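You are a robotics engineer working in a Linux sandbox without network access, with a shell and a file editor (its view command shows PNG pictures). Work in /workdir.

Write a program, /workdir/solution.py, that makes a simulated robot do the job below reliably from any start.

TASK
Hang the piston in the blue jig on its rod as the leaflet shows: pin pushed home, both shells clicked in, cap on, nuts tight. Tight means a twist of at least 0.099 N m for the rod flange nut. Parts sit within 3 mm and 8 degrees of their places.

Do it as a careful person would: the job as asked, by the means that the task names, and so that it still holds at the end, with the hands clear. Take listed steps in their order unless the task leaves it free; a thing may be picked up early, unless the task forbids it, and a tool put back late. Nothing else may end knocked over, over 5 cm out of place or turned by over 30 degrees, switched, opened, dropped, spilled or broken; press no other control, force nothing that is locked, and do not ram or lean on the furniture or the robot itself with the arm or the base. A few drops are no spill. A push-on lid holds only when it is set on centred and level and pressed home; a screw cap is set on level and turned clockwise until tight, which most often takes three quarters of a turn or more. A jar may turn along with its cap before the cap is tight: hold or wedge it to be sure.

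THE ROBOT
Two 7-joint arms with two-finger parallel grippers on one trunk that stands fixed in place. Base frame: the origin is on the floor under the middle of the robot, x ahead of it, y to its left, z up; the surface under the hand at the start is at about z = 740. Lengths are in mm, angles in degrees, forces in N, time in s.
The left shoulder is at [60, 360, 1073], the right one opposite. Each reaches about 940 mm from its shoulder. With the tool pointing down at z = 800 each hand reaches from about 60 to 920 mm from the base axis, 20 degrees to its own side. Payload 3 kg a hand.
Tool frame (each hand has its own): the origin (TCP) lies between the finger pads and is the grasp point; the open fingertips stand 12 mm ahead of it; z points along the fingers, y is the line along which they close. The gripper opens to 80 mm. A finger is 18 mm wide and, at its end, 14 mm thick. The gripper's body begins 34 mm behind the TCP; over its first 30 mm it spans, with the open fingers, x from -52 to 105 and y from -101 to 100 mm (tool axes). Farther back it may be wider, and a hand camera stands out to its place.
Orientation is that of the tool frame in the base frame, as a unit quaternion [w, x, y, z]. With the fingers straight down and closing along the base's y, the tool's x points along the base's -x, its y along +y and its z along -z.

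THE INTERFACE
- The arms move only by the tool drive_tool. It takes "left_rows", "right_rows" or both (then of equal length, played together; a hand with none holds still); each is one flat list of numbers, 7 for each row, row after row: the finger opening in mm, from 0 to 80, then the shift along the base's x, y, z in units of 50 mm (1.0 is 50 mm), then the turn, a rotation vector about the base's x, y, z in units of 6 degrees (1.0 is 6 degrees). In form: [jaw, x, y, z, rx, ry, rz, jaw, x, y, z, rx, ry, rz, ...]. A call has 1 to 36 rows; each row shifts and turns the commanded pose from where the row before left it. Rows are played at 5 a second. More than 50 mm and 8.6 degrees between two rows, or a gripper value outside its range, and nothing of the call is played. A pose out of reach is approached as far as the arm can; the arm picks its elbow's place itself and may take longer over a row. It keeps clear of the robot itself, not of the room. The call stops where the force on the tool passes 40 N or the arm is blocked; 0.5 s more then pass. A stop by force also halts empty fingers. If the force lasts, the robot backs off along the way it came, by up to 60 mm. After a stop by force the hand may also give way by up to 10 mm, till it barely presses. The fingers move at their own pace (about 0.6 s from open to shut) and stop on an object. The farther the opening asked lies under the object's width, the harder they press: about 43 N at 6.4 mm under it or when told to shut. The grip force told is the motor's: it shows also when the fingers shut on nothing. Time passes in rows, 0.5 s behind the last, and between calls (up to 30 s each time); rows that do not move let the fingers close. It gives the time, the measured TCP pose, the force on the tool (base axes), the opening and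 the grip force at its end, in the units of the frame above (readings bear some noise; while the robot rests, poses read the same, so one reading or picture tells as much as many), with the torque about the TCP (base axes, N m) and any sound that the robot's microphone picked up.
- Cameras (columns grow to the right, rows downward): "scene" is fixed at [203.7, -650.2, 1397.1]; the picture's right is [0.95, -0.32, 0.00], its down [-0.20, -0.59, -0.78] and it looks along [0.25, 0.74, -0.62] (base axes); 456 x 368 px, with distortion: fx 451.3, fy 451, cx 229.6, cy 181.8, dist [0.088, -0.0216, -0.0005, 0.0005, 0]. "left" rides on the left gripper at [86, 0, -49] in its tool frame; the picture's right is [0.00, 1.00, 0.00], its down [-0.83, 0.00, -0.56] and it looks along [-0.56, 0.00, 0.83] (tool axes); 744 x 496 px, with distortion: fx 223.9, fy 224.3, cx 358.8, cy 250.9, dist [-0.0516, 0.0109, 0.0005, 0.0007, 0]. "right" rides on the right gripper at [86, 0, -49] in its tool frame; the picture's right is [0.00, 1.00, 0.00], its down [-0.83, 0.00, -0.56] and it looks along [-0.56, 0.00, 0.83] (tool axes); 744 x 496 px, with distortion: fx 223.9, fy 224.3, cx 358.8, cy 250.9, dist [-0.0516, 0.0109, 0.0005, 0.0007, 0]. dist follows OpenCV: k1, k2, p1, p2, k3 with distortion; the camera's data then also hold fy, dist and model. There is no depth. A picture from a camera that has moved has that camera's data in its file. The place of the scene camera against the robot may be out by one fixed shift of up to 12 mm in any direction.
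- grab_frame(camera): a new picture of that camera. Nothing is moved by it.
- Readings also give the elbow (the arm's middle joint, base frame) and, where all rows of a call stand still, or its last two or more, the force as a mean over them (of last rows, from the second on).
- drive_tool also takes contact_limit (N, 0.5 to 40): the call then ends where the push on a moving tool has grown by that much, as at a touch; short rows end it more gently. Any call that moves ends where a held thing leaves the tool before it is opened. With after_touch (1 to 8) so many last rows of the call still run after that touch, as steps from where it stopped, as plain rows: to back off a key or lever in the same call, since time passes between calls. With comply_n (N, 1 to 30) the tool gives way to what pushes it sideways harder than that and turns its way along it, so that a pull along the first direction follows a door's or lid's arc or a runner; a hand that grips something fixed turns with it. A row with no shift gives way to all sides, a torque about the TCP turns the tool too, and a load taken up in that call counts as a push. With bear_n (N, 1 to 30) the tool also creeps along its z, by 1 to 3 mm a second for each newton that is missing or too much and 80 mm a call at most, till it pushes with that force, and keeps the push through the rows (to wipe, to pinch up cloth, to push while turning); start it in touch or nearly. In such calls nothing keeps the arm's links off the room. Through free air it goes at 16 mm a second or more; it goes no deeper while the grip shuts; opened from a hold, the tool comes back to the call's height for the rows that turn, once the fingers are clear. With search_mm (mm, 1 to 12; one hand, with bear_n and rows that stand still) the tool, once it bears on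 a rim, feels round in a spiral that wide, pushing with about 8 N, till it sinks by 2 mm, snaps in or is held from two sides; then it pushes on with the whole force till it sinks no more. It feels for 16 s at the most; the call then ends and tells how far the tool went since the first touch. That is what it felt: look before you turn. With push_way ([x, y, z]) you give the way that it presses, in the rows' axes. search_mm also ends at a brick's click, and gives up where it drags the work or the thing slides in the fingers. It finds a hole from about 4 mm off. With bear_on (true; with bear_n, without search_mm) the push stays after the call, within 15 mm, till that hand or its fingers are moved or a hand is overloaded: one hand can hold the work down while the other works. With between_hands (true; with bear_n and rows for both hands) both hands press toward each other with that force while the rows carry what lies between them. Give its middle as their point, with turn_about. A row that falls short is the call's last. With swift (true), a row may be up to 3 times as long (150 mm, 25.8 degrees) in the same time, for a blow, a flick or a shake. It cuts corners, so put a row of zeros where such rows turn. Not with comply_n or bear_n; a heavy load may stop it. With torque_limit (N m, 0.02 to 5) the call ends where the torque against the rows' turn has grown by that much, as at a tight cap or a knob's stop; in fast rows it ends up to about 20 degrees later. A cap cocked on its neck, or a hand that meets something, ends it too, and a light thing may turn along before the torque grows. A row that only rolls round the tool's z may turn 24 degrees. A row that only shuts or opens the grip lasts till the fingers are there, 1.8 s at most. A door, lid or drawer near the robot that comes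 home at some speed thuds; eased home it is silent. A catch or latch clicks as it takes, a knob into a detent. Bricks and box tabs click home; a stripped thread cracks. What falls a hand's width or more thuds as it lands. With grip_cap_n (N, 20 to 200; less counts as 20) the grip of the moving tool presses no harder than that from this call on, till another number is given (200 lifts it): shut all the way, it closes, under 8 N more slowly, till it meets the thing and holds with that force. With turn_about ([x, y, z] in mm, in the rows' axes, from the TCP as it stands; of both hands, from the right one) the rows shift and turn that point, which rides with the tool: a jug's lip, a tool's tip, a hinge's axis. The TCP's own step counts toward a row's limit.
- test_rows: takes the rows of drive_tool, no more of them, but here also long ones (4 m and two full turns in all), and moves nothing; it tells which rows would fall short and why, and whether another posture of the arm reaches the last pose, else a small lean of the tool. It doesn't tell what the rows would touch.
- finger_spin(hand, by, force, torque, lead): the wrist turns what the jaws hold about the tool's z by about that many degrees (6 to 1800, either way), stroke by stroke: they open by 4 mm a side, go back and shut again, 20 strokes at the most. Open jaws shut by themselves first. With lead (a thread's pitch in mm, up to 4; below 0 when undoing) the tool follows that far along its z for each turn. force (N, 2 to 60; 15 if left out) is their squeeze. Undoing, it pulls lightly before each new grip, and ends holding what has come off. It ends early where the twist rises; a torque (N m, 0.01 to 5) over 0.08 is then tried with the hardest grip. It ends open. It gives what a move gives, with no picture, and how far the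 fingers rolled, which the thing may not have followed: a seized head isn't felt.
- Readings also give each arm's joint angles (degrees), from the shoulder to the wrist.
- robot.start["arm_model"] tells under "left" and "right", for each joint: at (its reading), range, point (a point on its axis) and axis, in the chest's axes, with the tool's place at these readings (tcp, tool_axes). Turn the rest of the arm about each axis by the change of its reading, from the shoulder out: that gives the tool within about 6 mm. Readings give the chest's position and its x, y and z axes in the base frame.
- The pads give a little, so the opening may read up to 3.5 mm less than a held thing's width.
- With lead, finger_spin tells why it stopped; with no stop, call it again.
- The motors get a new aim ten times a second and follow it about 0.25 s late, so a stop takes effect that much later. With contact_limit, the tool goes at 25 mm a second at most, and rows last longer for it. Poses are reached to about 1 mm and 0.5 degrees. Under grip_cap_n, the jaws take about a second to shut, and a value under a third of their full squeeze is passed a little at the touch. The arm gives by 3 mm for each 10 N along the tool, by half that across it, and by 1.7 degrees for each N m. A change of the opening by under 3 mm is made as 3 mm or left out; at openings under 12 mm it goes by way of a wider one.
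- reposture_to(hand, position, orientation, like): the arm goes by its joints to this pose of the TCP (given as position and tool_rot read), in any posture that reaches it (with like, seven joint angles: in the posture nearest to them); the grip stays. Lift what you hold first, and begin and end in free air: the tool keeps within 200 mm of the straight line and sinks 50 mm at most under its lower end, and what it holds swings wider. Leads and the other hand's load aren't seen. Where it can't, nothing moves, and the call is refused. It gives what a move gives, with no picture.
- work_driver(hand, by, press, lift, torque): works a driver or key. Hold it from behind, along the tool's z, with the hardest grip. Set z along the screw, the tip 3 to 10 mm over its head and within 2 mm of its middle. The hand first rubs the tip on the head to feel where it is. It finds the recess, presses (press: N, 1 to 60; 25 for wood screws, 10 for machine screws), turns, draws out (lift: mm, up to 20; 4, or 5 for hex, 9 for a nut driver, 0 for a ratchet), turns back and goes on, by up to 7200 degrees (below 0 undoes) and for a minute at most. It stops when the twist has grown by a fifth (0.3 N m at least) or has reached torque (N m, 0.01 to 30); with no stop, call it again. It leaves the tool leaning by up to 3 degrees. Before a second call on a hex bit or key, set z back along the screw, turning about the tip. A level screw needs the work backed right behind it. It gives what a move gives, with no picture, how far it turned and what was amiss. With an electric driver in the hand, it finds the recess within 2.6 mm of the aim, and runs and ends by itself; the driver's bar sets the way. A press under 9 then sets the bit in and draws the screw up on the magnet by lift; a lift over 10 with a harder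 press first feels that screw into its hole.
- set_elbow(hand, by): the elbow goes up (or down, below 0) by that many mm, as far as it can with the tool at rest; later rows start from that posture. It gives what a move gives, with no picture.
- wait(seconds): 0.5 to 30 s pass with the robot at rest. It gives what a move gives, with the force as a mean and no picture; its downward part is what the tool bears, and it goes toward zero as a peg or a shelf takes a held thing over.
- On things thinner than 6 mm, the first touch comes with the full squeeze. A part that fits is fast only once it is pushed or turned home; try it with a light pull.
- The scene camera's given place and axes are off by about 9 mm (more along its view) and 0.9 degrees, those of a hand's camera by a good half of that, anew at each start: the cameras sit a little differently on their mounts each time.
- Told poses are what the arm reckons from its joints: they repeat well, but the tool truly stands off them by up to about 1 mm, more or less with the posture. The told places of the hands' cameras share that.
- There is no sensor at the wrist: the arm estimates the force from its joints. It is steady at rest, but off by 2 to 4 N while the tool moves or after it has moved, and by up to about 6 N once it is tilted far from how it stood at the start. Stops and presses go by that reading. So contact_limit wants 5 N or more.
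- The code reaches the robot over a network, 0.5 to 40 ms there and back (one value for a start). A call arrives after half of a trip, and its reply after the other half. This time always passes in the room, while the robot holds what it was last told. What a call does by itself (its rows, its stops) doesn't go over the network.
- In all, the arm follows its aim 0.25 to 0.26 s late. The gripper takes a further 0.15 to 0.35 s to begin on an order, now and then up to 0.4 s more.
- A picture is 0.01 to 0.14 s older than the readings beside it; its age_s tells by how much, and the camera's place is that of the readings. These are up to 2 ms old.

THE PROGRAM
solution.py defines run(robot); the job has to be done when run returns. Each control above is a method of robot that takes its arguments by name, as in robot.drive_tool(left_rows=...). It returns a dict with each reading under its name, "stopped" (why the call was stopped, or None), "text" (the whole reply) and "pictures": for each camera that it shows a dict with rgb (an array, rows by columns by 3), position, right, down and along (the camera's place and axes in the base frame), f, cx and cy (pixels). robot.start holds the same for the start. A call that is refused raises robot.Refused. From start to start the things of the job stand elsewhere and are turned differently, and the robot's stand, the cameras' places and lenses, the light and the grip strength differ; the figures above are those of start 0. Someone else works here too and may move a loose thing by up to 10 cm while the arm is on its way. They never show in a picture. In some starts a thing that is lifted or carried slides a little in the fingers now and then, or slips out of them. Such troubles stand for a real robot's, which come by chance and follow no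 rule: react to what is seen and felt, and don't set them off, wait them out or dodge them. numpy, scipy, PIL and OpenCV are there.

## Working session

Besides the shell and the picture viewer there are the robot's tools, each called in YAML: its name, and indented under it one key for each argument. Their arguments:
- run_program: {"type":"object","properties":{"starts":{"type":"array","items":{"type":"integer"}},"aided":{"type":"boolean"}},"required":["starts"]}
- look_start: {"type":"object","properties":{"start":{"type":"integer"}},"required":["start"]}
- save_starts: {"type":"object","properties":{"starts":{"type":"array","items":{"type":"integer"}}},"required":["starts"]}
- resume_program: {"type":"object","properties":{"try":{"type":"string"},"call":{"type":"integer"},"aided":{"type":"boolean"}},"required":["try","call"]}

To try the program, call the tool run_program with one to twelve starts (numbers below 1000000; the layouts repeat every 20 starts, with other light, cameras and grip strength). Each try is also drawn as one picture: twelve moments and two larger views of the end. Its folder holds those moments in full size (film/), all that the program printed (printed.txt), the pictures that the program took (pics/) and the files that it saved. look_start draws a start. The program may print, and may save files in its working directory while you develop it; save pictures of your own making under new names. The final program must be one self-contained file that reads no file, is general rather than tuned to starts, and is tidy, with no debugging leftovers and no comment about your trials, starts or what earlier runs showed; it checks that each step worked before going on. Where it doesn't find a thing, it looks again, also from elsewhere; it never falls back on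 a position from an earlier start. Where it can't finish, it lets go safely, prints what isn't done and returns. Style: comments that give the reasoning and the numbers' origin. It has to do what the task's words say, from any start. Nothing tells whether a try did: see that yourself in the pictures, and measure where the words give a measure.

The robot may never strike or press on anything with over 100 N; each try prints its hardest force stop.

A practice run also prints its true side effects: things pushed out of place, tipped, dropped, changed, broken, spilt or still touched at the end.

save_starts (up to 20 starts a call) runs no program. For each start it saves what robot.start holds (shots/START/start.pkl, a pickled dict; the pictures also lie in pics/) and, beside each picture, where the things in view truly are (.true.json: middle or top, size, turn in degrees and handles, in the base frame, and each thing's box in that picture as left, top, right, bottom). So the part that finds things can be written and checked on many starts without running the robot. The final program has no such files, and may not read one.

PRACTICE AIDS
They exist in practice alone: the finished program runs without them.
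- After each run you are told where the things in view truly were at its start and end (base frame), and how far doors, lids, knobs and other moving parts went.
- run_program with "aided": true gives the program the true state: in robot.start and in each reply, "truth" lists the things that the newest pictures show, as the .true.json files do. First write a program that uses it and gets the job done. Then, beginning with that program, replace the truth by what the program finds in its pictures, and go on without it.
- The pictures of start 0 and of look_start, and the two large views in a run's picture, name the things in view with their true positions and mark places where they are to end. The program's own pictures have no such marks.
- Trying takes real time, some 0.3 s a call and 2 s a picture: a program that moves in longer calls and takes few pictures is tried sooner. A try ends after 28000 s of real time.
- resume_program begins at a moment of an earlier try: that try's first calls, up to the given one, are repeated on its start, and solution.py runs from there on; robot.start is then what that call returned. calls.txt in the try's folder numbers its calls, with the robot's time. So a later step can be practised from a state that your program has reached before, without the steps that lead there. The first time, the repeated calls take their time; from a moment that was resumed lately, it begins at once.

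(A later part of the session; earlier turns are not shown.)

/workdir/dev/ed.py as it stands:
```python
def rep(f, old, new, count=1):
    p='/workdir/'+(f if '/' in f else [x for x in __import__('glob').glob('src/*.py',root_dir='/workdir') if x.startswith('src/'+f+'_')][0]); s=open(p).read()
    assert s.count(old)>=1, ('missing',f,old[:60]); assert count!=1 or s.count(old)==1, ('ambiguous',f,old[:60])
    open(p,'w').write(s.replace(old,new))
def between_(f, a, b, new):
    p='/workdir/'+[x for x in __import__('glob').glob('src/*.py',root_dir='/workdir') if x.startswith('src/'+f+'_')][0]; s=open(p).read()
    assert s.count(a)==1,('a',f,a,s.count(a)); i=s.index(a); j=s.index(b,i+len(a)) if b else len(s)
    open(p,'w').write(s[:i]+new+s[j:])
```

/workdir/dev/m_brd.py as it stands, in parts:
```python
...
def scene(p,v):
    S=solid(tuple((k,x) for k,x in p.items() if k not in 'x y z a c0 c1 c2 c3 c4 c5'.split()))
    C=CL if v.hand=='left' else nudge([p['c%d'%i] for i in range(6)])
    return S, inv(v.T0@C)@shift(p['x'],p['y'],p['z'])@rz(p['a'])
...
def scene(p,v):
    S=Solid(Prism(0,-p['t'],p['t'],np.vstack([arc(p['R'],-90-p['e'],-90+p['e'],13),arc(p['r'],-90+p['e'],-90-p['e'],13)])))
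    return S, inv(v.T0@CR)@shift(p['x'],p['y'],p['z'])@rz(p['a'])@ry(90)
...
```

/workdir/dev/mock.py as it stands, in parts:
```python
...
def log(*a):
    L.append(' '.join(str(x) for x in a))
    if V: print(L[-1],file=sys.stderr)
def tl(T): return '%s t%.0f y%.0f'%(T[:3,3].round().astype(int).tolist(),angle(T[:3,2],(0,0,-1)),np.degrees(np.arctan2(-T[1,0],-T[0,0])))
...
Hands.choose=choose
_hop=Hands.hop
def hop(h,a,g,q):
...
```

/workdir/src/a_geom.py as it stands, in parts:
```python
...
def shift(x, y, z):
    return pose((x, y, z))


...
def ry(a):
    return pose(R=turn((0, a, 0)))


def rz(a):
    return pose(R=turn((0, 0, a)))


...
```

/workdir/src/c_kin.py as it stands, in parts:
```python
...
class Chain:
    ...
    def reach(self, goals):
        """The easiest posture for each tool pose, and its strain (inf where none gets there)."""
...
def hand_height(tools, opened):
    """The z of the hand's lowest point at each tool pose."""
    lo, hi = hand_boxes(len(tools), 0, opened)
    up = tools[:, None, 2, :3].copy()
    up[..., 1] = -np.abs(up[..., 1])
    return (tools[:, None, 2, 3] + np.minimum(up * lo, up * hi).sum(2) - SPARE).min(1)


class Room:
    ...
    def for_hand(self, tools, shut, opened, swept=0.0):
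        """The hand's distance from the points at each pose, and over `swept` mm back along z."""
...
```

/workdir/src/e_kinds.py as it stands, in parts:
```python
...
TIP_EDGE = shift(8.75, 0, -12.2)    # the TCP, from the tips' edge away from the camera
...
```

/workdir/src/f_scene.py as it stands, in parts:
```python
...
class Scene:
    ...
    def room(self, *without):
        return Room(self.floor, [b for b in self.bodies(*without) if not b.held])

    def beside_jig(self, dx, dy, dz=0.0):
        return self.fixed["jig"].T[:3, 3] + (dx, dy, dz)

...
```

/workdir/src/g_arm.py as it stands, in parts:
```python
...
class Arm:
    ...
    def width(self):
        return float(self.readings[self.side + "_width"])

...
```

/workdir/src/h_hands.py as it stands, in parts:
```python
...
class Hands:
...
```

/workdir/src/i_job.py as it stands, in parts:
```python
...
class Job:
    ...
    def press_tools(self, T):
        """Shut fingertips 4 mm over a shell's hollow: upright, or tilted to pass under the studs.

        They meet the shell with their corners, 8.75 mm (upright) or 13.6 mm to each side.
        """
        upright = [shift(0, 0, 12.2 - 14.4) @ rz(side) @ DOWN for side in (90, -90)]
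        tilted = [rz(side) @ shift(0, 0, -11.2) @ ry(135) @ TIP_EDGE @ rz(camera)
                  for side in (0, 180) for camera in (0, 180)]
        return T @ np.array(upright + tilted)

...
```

```bash
cd /workdir && python3 - <<'EOF'
exec(open('/workdir/dev/ed.py').read())
rep('i','''        tilted = [rz(side) @ shift(0, 0, -11.2) @ ry(135) @ TIP_EDGE @ rz(camera)
''','''        tilted = [rz(side) @ shift(0, 0, -11.2) @ ry(-135) @ TIP_EDGE @ rz(camera)
''')
EOF
V=1 timeout 500 python3 dev/mock.py "[1]" 2>&1 | cut -c1-200 | tail -n +9
```

```text
PICK copper shell left grip 0 cost 12.5 [488, -123, 764] t11 y-70
CHOSE fit the copper shell left 0 cost 3.9 [650, 29, 908] t0 y-90 [ 18.  33.  13.  97.  -9.  51. -55.]
CHOSE press the copper shell left 4 cost 3.1 [648, 50, 899] t45 y180 [  -1.   30.   31.  115. -104.   30.  -66.]
PICK silver shell left grip 6 cost 23.4 [483, -194, 762] t48 y15
PICK silver shell left grip 0 cost 12.6 [491, -214, 772] t11 y-50
CHOSE fit the silver shell left 0 cost 4.0 [533, -56, 781] t0 y-41 [ 13.  44.  29. 106. -33.  38.  21.]
CHOSE press the silver shell left 0 cost 1.7 [517, -42, 766] t0 y-41 [  7.  46.  34. 110. -42.  37.  27.]
PICK cap left grip 0 cost 19.8 [494, -22, 761] t0 y-41
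PICK cap left grip 17 cost 10.8 [482, -16, 811] t42 y70
CHOSE fit the cap left 0 cost 2.2 [650, 83, 914] t48 y-90 [   2.   28.   16.  111.   61.   45. -120.]
PICK first nut left grip 0 cost 11.6 [453, 111, 755] t0 y-174
CHOSE fit the first nut left 2 cost 2.9 [650, 20, 941] t0 y-60 [ 20.  31.  12.  95.  -8.  55. -26.]
CHOSE turn the piston back left 1 cost 0.8 [650, 50, 926] t0 y-90 [ 17.  30.  12.  99.  -8.  52. -58.]
PICK second nut right grip 0 cost 13.7 [785, -118, 755] t0 y-7
CHOSE fit the second nut right 0 cost 2.9 [650, 80, 941] t0 y60 [ 28.  42.  13.  77.  -9.  62. -19.]
CHOSE turn the piston back right 0 cost 0.8 [650, 50, 926] t0 y90 [ 25.  39.  13.  83. -10.  58. -50.]
Done: pin home, both shells clicked in, cap on, both nuts tight.
1 calls 306 18s rl rl pr cr cl cl sl sl cl cl fl sr worst 1.3 | 
```

```bash
cd /workdir && export OMP_NUM_THREADS=1 OPENBLAS_NUM_THREADS=1; (timeout 560 python3 dev/mock.py "range(0,10)" 1 > /tmp/m0.txt 2>&1 &) ; timeout 560 python3 dev/mock.py "range(10,20)" 1 > /tmp/m1.txt 2>&1; sleep 20; cat /tmp/m0.txt /tmp/m1.txt | cut -c1-260
```

```text
0 calls 293 20s rr pr cr cr cr sr sr sr cl cl fl sl worst 1.4 | 
1 calls 307 19s rl rl pr cr cr cr sr sr cr cr fr sr worst 1.3 | 
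2 calls 323 21s rr pl cl cl cl cl sl sl sl cl cl fl sl worst 2.3 | 1x Setback: the left arm fell short
      HOPFAIL left [369, 70, 790] t27 y-0 [ 74.  28.  -8. 149.  71. -22.  -4.] -> [310, 66, 814] t0 y168 [ -28.   27.   66.  153.  -61.   29. -100.]
      SHORT left [369, 70, 890] t27 y-0 [ 56.  14.   9. 139. 116. -28. -58.]
      SHORT left [369, 70, 890] t27 y-0 [ 52.  14.  12. 139. 115. -28. -57.]
3 calls 296 22s rl rl pl cl cl cl sl sl sl cl cl worst 1.5 | 6x Setback: there is no room to grip the first nut | 1x Not done: tighten the first nut; turn the piston square again; tighten
4 calls 38 2s  worst 0.0 | 6x Setback: there is no clear way for the left arm | 1x Not done: find the jig and the parts; stand the rod in the piston; pus
      HOPFAIL left [704, 200, 945] t20 y-0 [ 9. 41.  6. 75.  1. 84. 13.] -> [802, 155, 945] t20 y-60 None
      HOPFAIL left [420, 200, 1080] t0 y-0 [ 10. -28.  13. 145.   7.  63.  18.] -> [802, 155, 945] t20 y-60 None
      HOPFAIL left [704, 200, 945] t20 y-0 [ 9. 41.  6. 75.  1. 84. 13.] -> [802, 155, 945] t20 y-60 None
5 calls 326 24s rl pl pl cr cr cr sr sl cl cl worst 3.2 | 3x Setback: the left arm fell short | 6x Setback: there is no room to grip the first nut | 1x Not done: tighten the first nut; turn the piston square again; tighten
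      HOPFAIL left [593, 50, 863] t58 y180 [  16.   79.   23.   27.    5.  127. -147.] -> [472, -83, 815] t27 y-143 [ 14.  44.  43. 109. -70.  61. -45.]
      HOPFAIL left [634, 266, 841] t42 y-170 [ -19.   55.   34.   78.  -12.   94. -154.] -> [555, 286, 818] t90 y105 [  80.   75.  -51.  150. -159.  101.   57.]
      SHORT left [555, 286, 818] t90 y68 [  79.   74.  -50.  150. -159.  101.   56.]
6 calls 165 11s rl rl pr cr cr worst 1.2 | 6x Setback: there is no room to grip the silver shell | 1x Not done: click the silver shell into the cap; put the cap on; tighten
7 calls 144 12s rr pr pr worst 1.5 | 6x Setback: there is no room to grip the copper shell | 1x Not done: click the copper shell into the rod; click the silver shell 
8 calls 300 25s rl pr pr cr cr cr sr sr cr cl worst 1.3 | 6x Setback: there is no room to grip the first nut | 1x Not done: tighten the first nut; turn the piston square again; tighten
9 calls 203 13s rr rl pr cr cr cr worst 1.4 | 6x Setback: there is no room to grip the cap | 1x Not done: click the silver shell into the cap; put the cap on; tighten
10 calls 73 6s  worst 0.1 | 6x Setback: there is no room to grip the rod | 1x Not done: stand the rod in the piston; push the pin home; click the co
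11 calls 123 13s rr pr worst 1.2 | 6x Setback: there is no room to grip the copper shell | 1x Not done: click the copper shell into the rod; click the silver shell 
12 calls 113 8s rr rl pr worst 1.0 | 6x Setback: there is no room to grip the copper shell | 1x Not done: click the copper shell into the rod; click the silver shell 
13 calls 311 23s rr pr cr cr cr sr sr sl cl cl worst 1.8 | 6x Setback: there is no room to grip the first nut | 1x Not done: tighten the first nut; turn the piston square again; tighten
14 calls 234 21s rl pl pr cr cr cr cr worst 1.6 | 1x Setback: the left arm fell short | 6x Setback: there is no room to grip the silver shell | 1x Not done: click the silver shell into the cap; put the cap on; tighten
      SHORT left [400, 2, 791] t31 y8 [ 53.  31.   6. 146.  38. -28.  22.]
      SHORT left [400, 2, 791] t31 y8 [ 53.  31.   5. 146.  37. -28.  23.]
15 calls 283 18s rl pr pr cr cr sr sr cr cl fl sr worst 1.1 | 
16 calls 186 14s rr pr cl cl worst 1.8 | 6x Setback: there is no room to grip the cap | 1x Not done: click the silver shell into the cap; put the cap on; tighten
17 calls 152 11s rl pr pr worst 1.3 | 6x Setback: there is no room to grip the copper shell | 1x Not done: click the copper shell into the rod; click the silver shell 
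18 calls 186 14s rl pr cr cr worst 1.3 | 6x Setback: there is no room to grip the silver shell | 1x Not done: click the silver shell into the cap; put the cap on; tighten
19 calls 313 22s rl pr pr cr cr cr sr sl cl cl fl worst 1.6 | 6x Setback: there is no room to grip the second nut | 1x Not done: tighten the second nut; turn the piston square again
```

```bash
cd /workdir && python3 - <<'EOF'
exec(open('/workdir/dev/ed.py').read())
rep('dev/mock.py',"_hop=Hands.hop","""_bg=Hands.best_grip
def bg(h,p,T,r,stay=None):
    o=_bg(h,p,T,r,stay)
    if V and T is p.body.T:
        log(' best',p.name,(p.middle-h.scene.beside_jig(0,0)).round(),o and '%s %d %.1f %s'%(o.arm.side,o.index,o.cost,tl(o.tool)))
        if not o:
            k=p.kind; tools=T@k.grips; room=h.scene.room(p.body); hh=hand_height(tools,k.width+k.slack)-740; i=np.flatnonzero(hh>0)[:12]
            log('  height',hh[i].round(1),'clear',room.for_hand(tools[i],k.width[i],k.width[i]+k.slack).round(1),'strain',[a.chain.reach(tools[i])[1].round(1) for a in h.arms],'after',r.after[i])
    return o
Hands.best_grip=bg
_hop=Hands.hop""")
EOF
export OMP_NUM_THREADS=1; for s in 3 10 12; do V=1 timeout 500 python3 dev/mock.py "[$s]" 1 2>&1 | grep -B7 -m1 "Setback" | cut -c1-330; echo; done
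```

```text
 best cap [ 50. 210.  38.] left 34 10.8 [600, 155, 811] t42 y-90
PICK cap left grip 17 cost 10.8 [600, 155, 811] t42 y-90
CHOSE fit the cap left 0 cost 2.2 [550, -17, 914] t48 y-90 [  26.   21.    6.  121.   79.   38. -124.]
 best first nut [ 16. -96.   6.] None
  height [3. 3. 3. 3. 3. 3. 3. 3. 3. 3. 3. 3.] clear [-4.5 -4.5 -4.5 -4.5 -4.5 -4.5 -4.5 -4.5 -4.5 -4.5 -4.5 -4.5] strain [array([0.6, 0.1, 0.1, 0.1, 0.1, 0.4, 0.1, 0.1, 0.4, 0.6, 0.1, 0.1]), array([0.2, 0.1, 0.3, 0.2, 0.2, 0.2, 0.2, 0.2, 0.2, 0.2, 0.1, 0.3])] after [12.91 12.91 12.91 12.91 12.91 12.91 12.91 12.91 12.91 12.91 12
 best first nut [ 16. -96.   6.] None
  height [3. 3. 3. 3. 3. 3. 3. 3. 3. 3. 3. 3.] clear [-4.5 -4.5 -4.5 -4.5 -4.5 -4.5 -4.5 -4.5 -4.5 -4.5 -4.5 -4.5] strain [array([0.6, 0.1, 0.1, 0.1, 0.1, 0.4, 0.1, 0.1, 0.4, 0.6, 0.1, 0.1]), array([0.2, 0.1, 0.3, 0.2, 0.2, 0.2, 0.2, 0.2, 0.2, 0.2, 0.1, 0.3])] after [12.91 12.91 12.91 12.91 12.91 12.91 12.91 12.91 12.91 12.91 12
Setback: there is no room to grip the first nut

 best rod [ 26. 125.  11.] None
  height [1.  1.4 1.4 0.7 3.8 3.8] clear [-4.5 -4.5 -4.5  3.5 -4.5 -4.5] strain [array([0.6, 0.3, 0.6, 0.2, 0.1, 0. ]), array([0.6, inf, inf, inf, inf, inf])] after [13.12 13.12 13.12   inf 13.12 13.12]
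 best rod [ 26. 125.  11.] None
  height [1.  1.4 1.4 0.7 3.8 3.8] clear [-4.5 -4.5 -4.5  3.5 -4.5 -4.5] strain [array([0.6, 0.3, 0.6, 0.2, 0.1, 0. ]), array([0.6, inf, inf, inf, inf, inf])] after [13.12 13.12 13.12   inf 13.12 13.12]
Setback: there is no room to grip the rod

PICK pin right grip 0 cost 13.6 [562, -268, 765] t27 y179
CHOSE fit the pin right 26 cost 1.7 [549, -96, 790] t39 y14 [ 37.  32.  -2. 122. -68.  42.  87.]
CHOSE push the pin left 1 cost 3.8 [554, -120, 790] t27 y-0 [ 80.  51. -34. 106.  13.  14.  48.]
 best copper shell [-112. -273.    9.] None
  height [7.  6.8 6.8 6.8 6.8 6.8 6.8 6.8 6.8] clear [-4.5  0.   0.   0.   0.   0.   0.   0.   0. ] strain [array([inf, inf, inf, inf, inf, inf, inf, inf, inf]), array([0. , 0.6, 0.4, 0.4, 0.3, 0.4, 0.6, 0.5, 0.9])] after [14.45 24.45 24.45 24.45 24.45 24.45 24.45 24.45 24.45]
 best copper shell [-112. -273.    9.] None
  height [7.  6.8 6.8 6.8 6.8 6.8 6.8 6.8 6.8] clear [-4.5  0.   0.   0.   0.   0.   0.   0.   0. ] strain [array([inf, inf, inf, inf, inf, inf, inf, inf, inf]), array([0. , 0.6, 0.4, 0.4, 0.3, 0.4, 0.6, 0.5, 0.9])] after [14.45 24.45 24.45 24.45 24.45 24.45 24.45 24.45 24.45]
Setback: there is no room to grip the copper shell
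```

```bash
cd /workdir && ls && wc -l src/*.py && cat src/a_geom.py src/b_models.py
```

```text
__pycache__
dev
pics
runs
shots
solution.py
src
start0
  260 src/a_geom.py
  112 src/b_models.py
  149 src/c_kin.py
  331 src/d_vision.py
  145 src/e_kinds.py
  169 src/f_scene.py
  122 src/g_arm.py
  358 src/h_hands.py
  334 src/i_job.py
 1980 total
"""Hang the piston that stands in the blue jig on its connecting rod.

The leaflet's order: rod into the piston, pin in from the robot's side, copper shell into the
rod, silver shell into the cap, cap onto the studs, two flange nuts.

Everything is found with the hand cameras, by matching the edges of small solid models. A part
that does not lie in a way from which it can be fitted, as at the start or after a slip, is
turned over on the bench till it does. Lengths are in mm, angles in degrees, forces in N.
"""

from collections import namedtuple
from functools import cached_property
from itertools import islice, product

import cv2
import numpy as np
from scipy import ndimage
from scipy.spatial import cKDTree
from scipy.spatial.transform import Rotation

# ---------------------------------------------------------------------------------------------
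# Poses, as 4 x 4 matrices
# ---------------------------------------------------------------------------------------------


def turn(vector):
    return Rotation.from_rotvec(np.radians(np.asarray(vector, float))).as_matrix()


def turn_of(T):
    return np.degrees(Rotation.from_matrix(T[..., :3, :3]).as_rotvec())


def pose(p=(0, 0, 0), R=np.eye(3)):
    T = np.eye(4)
    T[:3, :3], T[:3, 3] = R[:3, :3], p
    return T


def shift(x, y, z):
    return pose((x, y, z))


def rx(a):
    return pose(R=turn((a, 0, 0)))


def ry(a):
    return pose(R=turn((0, a, 0)))


def rz(a):
    return pose(R=turn((0, 0, a)))


def squared(M):
    """The rotation nearest to a matrix of rounded axes."""
    u, _, v = np.linalg.svd(np.asarray(M, float))
    return u @ v


inv = np.linalg.inv


def apply(T, P):
    return np.asarray(P, float) @ T[:3, :3].T + T[:3, 3]


def apply_all(Ts, P):
    """The points P under each of the poses Ts."""
    return P @ Ts[:, :3, :3].transpose(0, 2, 1) + Ts[:, None, :3, 3]


def norm(v):
    return np.linalg.norm(v, axis=-1)


def unit(v):
    return np.asarray(v, float) / np.maximum(norm(v), 1e-9)[..., None]


def angle(u, v):
    return float(np.degrees(np.arccos(np.clip(unit(u) @ unit(v), -1, 1))))


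def gap(A, B):
    """Distance and angle between two poses."""
    return float(norm(A[:3, 3] - B[:3, 3])), float(norm(turn_of(inv(A) @ B)))


def between(A, B, step=12.0, swing=5.0):
    """Poses along the straight, evenly turning way from A to B, without A."""
    distance, turned = gap(A, B)
    count = int(np.ceil(max(distance / step, turned / swing, 1)))
    d, w = B[:3, 3] - A[:3, 3], turn_of(B @ inv(A))
    return np.array([pose(A[:3, 3] + s * d, turn(s * w) @ A[:3, :3])
                     for s in np.arange(1, count + 1) / count])


# ---------------------------------------------------------------------------------------------
# Solids: unions of prisms, with their edges, their skin and an exact test of what they hide
# ---------------------------------------------------------------------------------------------


def arc(r, a0, a1, n, centre=(0, 0)):
    a = np.radians(np.linspace(a0, a1, n))
    return np.c_[r * np.cos(a), r * np.sin(a)] + centre


def circle(r, centre=(0, 0), n=24):
    return arc(r, 0, 360, n + 1, centre)[:-1]


def rect(u0, u1, v0, v1):
    return np.array([[u0, v0], [u1, v0], [u1, v1], [u0, v1]], float)


def mirrored(half):
    """A closed outline from its half at u >= 0."""
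    half = np.asarray(half, float)
    other = half[::-1] * (-1, 1)
    return np.vstack([half, other[np.abs(other[:, 0]) > 1e-6]])


def spaced(lo, hi, step):
    """Numbers from lo to hi, both included, at most step apart."""
    return np.linspace(lo, hi, int(np.ceil(norm(np.atleast_1d(hi - lo)) / step)) + 1)


class Prism:
    """Closed flat loops (an outline, then holes) drawn along one axis from lo to hi.

    The loops' coordinates are (y, z) along x, (x, z) along y and (x, y) along z. A prism that
    is not drawn has no edges to match; it still hides things and is in the way. A floor is one
    on which parts may lie.
    """

    def __init__(self, axis, lo, hi, *loops, drawn=True, floor=False):
        self.axis, self.lo, self.hi, self.loops = axis, lo, hi, loops
        self.drawn, self.floor = drawn, floor
        self.plane = [i for i in range(3) if i != axis]
        self.a = np.vstack(loops).astype(float)
        self.b = np.vstack([np.roll(loop, -1, 0) for loop in loops]).astype(float)
        self.before = np.vstack([np.roll(loop, 1, 0) for loop in loops]).astype(float)

    def lift(self, flat, level):
        P = np.empty((len(flat), 3))
        P[:, self.plane], P[:, self.axis] = flat, level
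        return P

    def moved(self, d):
        return Prism(self.axis, self.lo + d[self.axis], self.hi + d[self.axis],
                     *[loop + d[self.plane] for loop in self.loops], drawn=self.drawn)

    def faces(self):
        """The corners of the two end faces, and of all the side faces."""
        lo, hi = (self.lift(self.a, level) for level in (self.lo, self.hi))
        sides = np.stack([lo, self.lift(self.b, self.lo), self.lift(self.b, self.hi), hi], 1)
        return np.stack([lo, hi])[:, :len(self.loops[0])], sides

    def edges(self):
        """Ends of all edges, and the normals of the two faces at a smooth one (else zeros)."""
        n1, n2 = (unit(d[:, ::-1] * (1, -1)) for d in (self.a - self.before, self.b - self.a))
        smooth = ((n1 * n2).sum(1) > np.cos(np.radians(24)))[:, None]
        none = np.zeros((2 * len(self.a), 3))
        lo, hi = self.lift(self.a, self.lo), self.lift(self.a, self.hi)
        return (np.vstack([lo, hi, lo]),
                np.vstack([self.lift(self.b, self.lo), self.lift(self.b, self.hi), hi]),
                np.vstack([none, self.lift(n1 * smooth, 0)]),
                np.vstack([none, self.lift(n2 * smooth, 0)]))

    def skin(self, step):
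        """Points about step apart all over the prism."""
        rim = np.vstack([spaced(a, b, step)[:-1] for a, b in zip(self.a, self.b)])
        grid = np.meshgrid(*[spaced(u.min(), u.max(), step) for u in self.a.T])
        grid = np.stack(grid, -1).reshape(-1, 2)
        face = grid[self.contains(grid)]
        return np.vstack([self.lift(rim, level) for level in spaced(self.lo, self.hi, step)]
                         + [self.lift(face, level) for level in (self.lo, self.hi)])

    def contains(self, flat):
        a, b = self.a, self.b
        u, v = flat[:, :1], flat[:, 1:]
        spans = (a[:, 1] > v) != (b[:, 1] > v)
        at = a[:, 0] + (v - a[:, 1]) * (b[:, 0] - a[:, 0]) / (b[:, 1] - a[:, 1] + 1e-12)
        return (spans & (at > u)).sum(1) % 2 == 1

    def blocks(self, P, eye):
        """Which of the straight lines from the points P to the eye pass through the prism."""
        d = eye - P
        d = np.where(np.abs(d) < 1e-9, 1e-9, d)
        box = [self.lift(self.a.min(0)[None], self.lo), self.lift(self.a.max(0)[None], self.hi)]
        ta, tb = (box[0] - P) / d, (box[1] - P) / d
        t0 = np.maximum(np.minimum(ta, tb).max(1) - 1e-6, 0)
        t1 = np.minimum(np.maximum(ta, tb).min(1) + 1e-6, 1)
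        out = t0 < t1
        i = np.flatnonzero(out)
        if len(i):
            s = (P[i] + d[i] * t0[i, None])[:, self.plane]
            r = (d[i] * (t1 - t0)[i, None])[:, self.plane]
            e, w = self.b - self.a, self.a - s[:, None]
            det = r[:, :1] * e[:, 1] - r[:, 1:] * e[:, 0] + 1e-15
            on_ray = (w[..., 0] * e[:, 1] - w[..., 1] * e[:, 0]) / det
            on_edge = (w[..., 0] * r[:, 1:] - w[..., 1] * r[:, :1]) / det
            crosses = (on_ray > 0) & (on_ray < 1) & (on_edge >= 0) & (on_edge <= 1)
            out[i] = crosses.any(1) | self.contains(s)
        return out


class Solid:
    """Prisms, and perhaps bare lines (pairs of ends) that are matched besides their edges."""

    def __init__(self, *prisms, lines=(), grain=5.0):
        self.prisms, self.grain = prisms, grain
        self.lines = np.array(lines, float).reshape(-1, 2, 3)
        a, b = self.lines.transpose(1, 0, 2)
        parts = [p.edges() for p in prisms if p.drawn] + [(a, b, 0 * a, 0 * a)]
        self.a, self.b, self.n1, self.n2 = (np.vstack(x) for x in zip(*parts))

    @cached_property
    def skin(self):
        return np.vstack([p.skin(self.grain) for p in self.prisms])

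    @cached_property
    def middle(self):
        return (self.a.min(0) + self.a.max(0)) / 2

    def joined(self, other, d=(0, 0, 0)):
        """This solid with another one, whose origin comes to lie at d."""
        d = np.array(d, float)
        return Solid(*self.prisms, *[p.moved(d) for p in other.prisms], grain=self.grain,
                     lines=np.vstack([self.lines, other.lines + d]))

    def grounded(self, T):
        """The pose with T's turn in which the solid stands on z = 0, its middle over the origin."""
        x, y, _ = apply(T, self.middle)
        return shift(-x, -y, -apply(T, self.skin)[:, 2].min()) @ T

    def hides(self, P, eye):
        """P and the eye in the solid's own frame; a point on its surface does not hide itself."""
        P = P + 0.5 * unit(eye - P)
        out = np.zeros(len(P), bool)
        for prism in self.prisms:
            i = np.flatnonzero(~out)
            out[i] = prism.blocks(P[i], eye)
        return out

    def outline(self, eye, step, phase=0.5):
        """Points step apart on the edges that are seen from the eye, and the edges' directions."""
        view = eye - self.a
        shown = (self.n1 * view).sum(1) * (self.n2 * view).sum(1) <= 0
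        length = norm(self.b - self.a) * shown
        ends = np.cumsum(length)
        s = np.arange(step * phase, ends[-1], step)
        i = np.searchsorted(ends, s)
        along = unit(self.b[i] - self.a[i])
        P = self.b[i] - along * (ends[i] - s)[:, None]
        # An edge that points at the eye is only a dot in the picture.
        keep = ~self.hides(P, eye) & (np.abs((along * unit(eye - P)).sum(1)) < 0.96)
        return P[keep], along[keep]


# ---------------------------------------------------------------------------------------------
# The things of the job. Their sizes were measured in close pictures from several sides.
# In each part's frame x runs along its bore and z points up as it is fitted.
# ---------------------------------------------------------------------------------------------

BORE_HEIGHT = 43.0      # the piston's pin bore over the bench
ROD_LENGTH = 112.0      # small end to big end, centre to centre
SADDLE = 22.5           # radius of the big end's bore, and of the shells' backs
LINING = 20.4           # a shell's inner radius
STUD_Y, STUD_LENGTH = 30.0, 38.5
CAP_HEIGHT, NUT_HEIGHT, PIN_LENGTH = 28.0, 12.0, 56.0
BOSS_FACE = 30.0        # from the piston's axis to the outer faces of its bosses


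def jig_solid():
    """Origin on the bench under the piston's axis."""
    post = np.array([[39.7, 10], [49, 10], [49, 151.8], [43, 151.8], [39.7, 147.7]])
    bolts = [Prism(2, 10, 13, circle(5, (x, y), 8), drawn=False)
             for x in (-45, 45) for y in (-55, 55)]
    return Solid(Prism(2, 1.5, 10, rect(-55.1, 55.1, -65.1, 65.1), floor=True),
                 Prism(0, -8, 8, post), Prism(0, -8, 8, post * (-1, 1)),
                 Prism(2, 10, 18, circle(38.3, n=20), drawn=False), *bolts, grain=7)


def piston_solid():
    """Crown down; origin in the middle of the pin bore."""
    boss = np.vstack([arc(14.3, 0, 180, 11), [[-16, -15], [16, -15]]]), circle(9.2, n=20)
    skirt = np.vstack([arc(36, 44.3, 135.7, 9), arc(32.3, 135.7, 44.3, 9)])
    webs = [Prism(2, -15, 14, rect(x - 1.5, x + 1.5, y - 6, y + 6), drawn=False)
            for x in (-23.5, 23.5) for y in (-20, 20)]
    return Solid(Prism(0, 12, BOSS_FACE, *boss), Prism(0, -BOSS_FACE, -12, *boss),
                 Prism(2, -15, 23, skirt), Prism(2, -15, 23, -skirt),
                 Prism(2, -31, -14.5, circle(36, n=20), drawn=False), *webs, grain=7)


def rod_solid():
    """Origin in the small end."""
    top = ROD_LENGTH
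    fork = mirrored(np.vstack([arc(SADDLE, -90, 0, 7, (0, top)), [
        [38.5, top], [38.5, top - 20], [21.3, top - 26.7], [11.3, top - 42]]]))
    flange = np.array([[11.3, top - 42], [8.1, 11], [5.6, 12.3], [8.8, top - 42]])
    web = mirrored([[10, top - 42], [7, 11.5]])
    studs = [Prism(2, top, top + STUD_LENGTH - 1, circle(3.8, (0, y), 16))
             for y in (-STUD_Y, STUD_Y)]
    return Solid(Prism(0, -11, 11, fork), Prism(0, -10.7, 10.7, circle(13.5), circle(9.3)),
                 Prism(0, -7, 7, flange), Prism(0, -7, 7, flange * (-1, 1)),
                 Prism(0, -2, 2, web, drawn=False), *studs, grain=7)


def cap_solid():
    """Origin in the middle of its joint face."""
    side = mirrored(np.vstack([arc(SADDLE, 90, 0, 7), [[38.5, 0], [38.5, CAP_HEIGHT]]]))
    rims = [np.c_[circle(4.7, (0, y), 16), np.full(16, z)]
            for y in (-STUD_Y, STUD_Y) for z in (0, CAP_HEIGHT)]
    return Solid(Prism(0, -11, 11, side), grain=6,
                 lines=np.vstack([np.stack([rim, np.roll(rim, 1, 0)], 1) for rim in rims]))


def board_solid():
    """Origin on the bench under its middle; two V cradles at its -y end, pin rails at +y."""
    wedge = np.array([[4, 8], [26, 8], [26, 22]])
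    cradles = [Prism(0, x - 5, x + 5, wedge * (s, 1) + (-35, 0))
               for x in (-22, 22) for s in (-1, 1)]
    rails = [Prism(2, 8, 11, rect(-15, 15, y - 1, y + 1), drawn=False, floor=True)
             for y in (33, 47)]
    return Solid(Prism(2, 0.5, 8, rect(-40, 40, -75, 75), floor=True), *cradles, *rails, grain=7)


def leaflet_solid():
    """Origin on the bench under its foot. Its rim and the frame printed in it are matched."""
    rim = np.array([[151, -210, 265], [0, -210, 3], [0, 210, 3], [151, 210, 265]])
    printed = np.array([[139, -203, 244], [3.5, -203, 9], [3.5, 203, 9], [139, 203, 244]])
    stand = Prism(1, -209, 209, np.array([[1, 0], [190, 0], [160, 265], [153, 265]]), drawn=False)
    return Solid(stand, grain=20,
                 lines=np.vstack([np.stack([c[:-1], c[1:]], 1) for c in (rim, printed)]))


def shell_solid(side):
    """Origin on its axis, hollow side up (side 1) or down. Its ends stop 2 degrees short."""
    wall = np.vstack([arc(SADDLE - 0.1, -178, -2, 13), arc(LINING, -2, -178, 13)])
    return Solid(Prism(0, -9, 9, wall * side))


JIG, PISTON, ROD, CAP = jig_solid(), piston_solid(), rod_solid(), cap_solid()
BOARD, LEAFLET, SHELL = board_solid(), leaflet_solid(), shell_solid(1)
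PIN_ON_BOARD = shift(0, 40, 17)
TRAY = Solid(Prism(2, 0, 30, rect(-55, 55, -60, 60), rect(-52, 52, -57, 57)), grain=10)
# The next work place along the bench, seen from the jig: another leaflet and another jig.
NEIGHBOUR = Solid(Prism(2, 0, 270, rect(200, 420, -800, -405), drawn=False),
                  Prism(2, 0, 140, rect(-100, 200, -700, -530), drawn=False), grain=30)
PIN = Solid(Prism(0, -27.7, 27.7, circle(8.9), circle(5.3)), grain=7)
# A nut's origin is in the middle of its flange's face; the flats that face y are 13 mm apart.
NUT = Solid(Prism(2, 1.5, NUT_HEIGHT, circle(7.4, n=6), circle(3.7, n=16)),
            Prism(2, 0, 1.5, circle(7.6, n=16), circle(3.7, n=16)), grain=6)


def hand_solid(opening):
    """The fingers and the front of the gripper in the tool frame, as things that hide others."""
    finger = np.array([[-0.5, 10], [14.5, 10], [15, -7], [26.5, -22], [26.5, -34], [8.5, -34],
                       [8.5, -20], [14, -19], [7, -7], [-0.5, -7]]) + (opening / 2, 0)
    return Solid(*[Prism(0, -9.5, 9.5, finger * (s, 1), drawn=False) for s in (-1, 1)],
                 Prism(2, -60, -33, rect(-25, 25, -104, 104), drawn=False))


def pad_solid(opening):
    """The sharp borders of the dark finger pads, in the tool frame."""
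    far, toe = (-8.45, 7.9, -5.8), (7.5, 9.45, 10.15)
    lines = np.array([(far, (8.45, 8.05, -5.6)), (far, (-8.45, 0.5, -5.8)),
                      (toe, (8.45, 9.15, -5.6)), (toe, (7.5, 0.5, 10.15))]) + (0, opening / 2, 0)
    return Solid(lines=np.vstack([lines, lines * (1, -1, 1)]))
```

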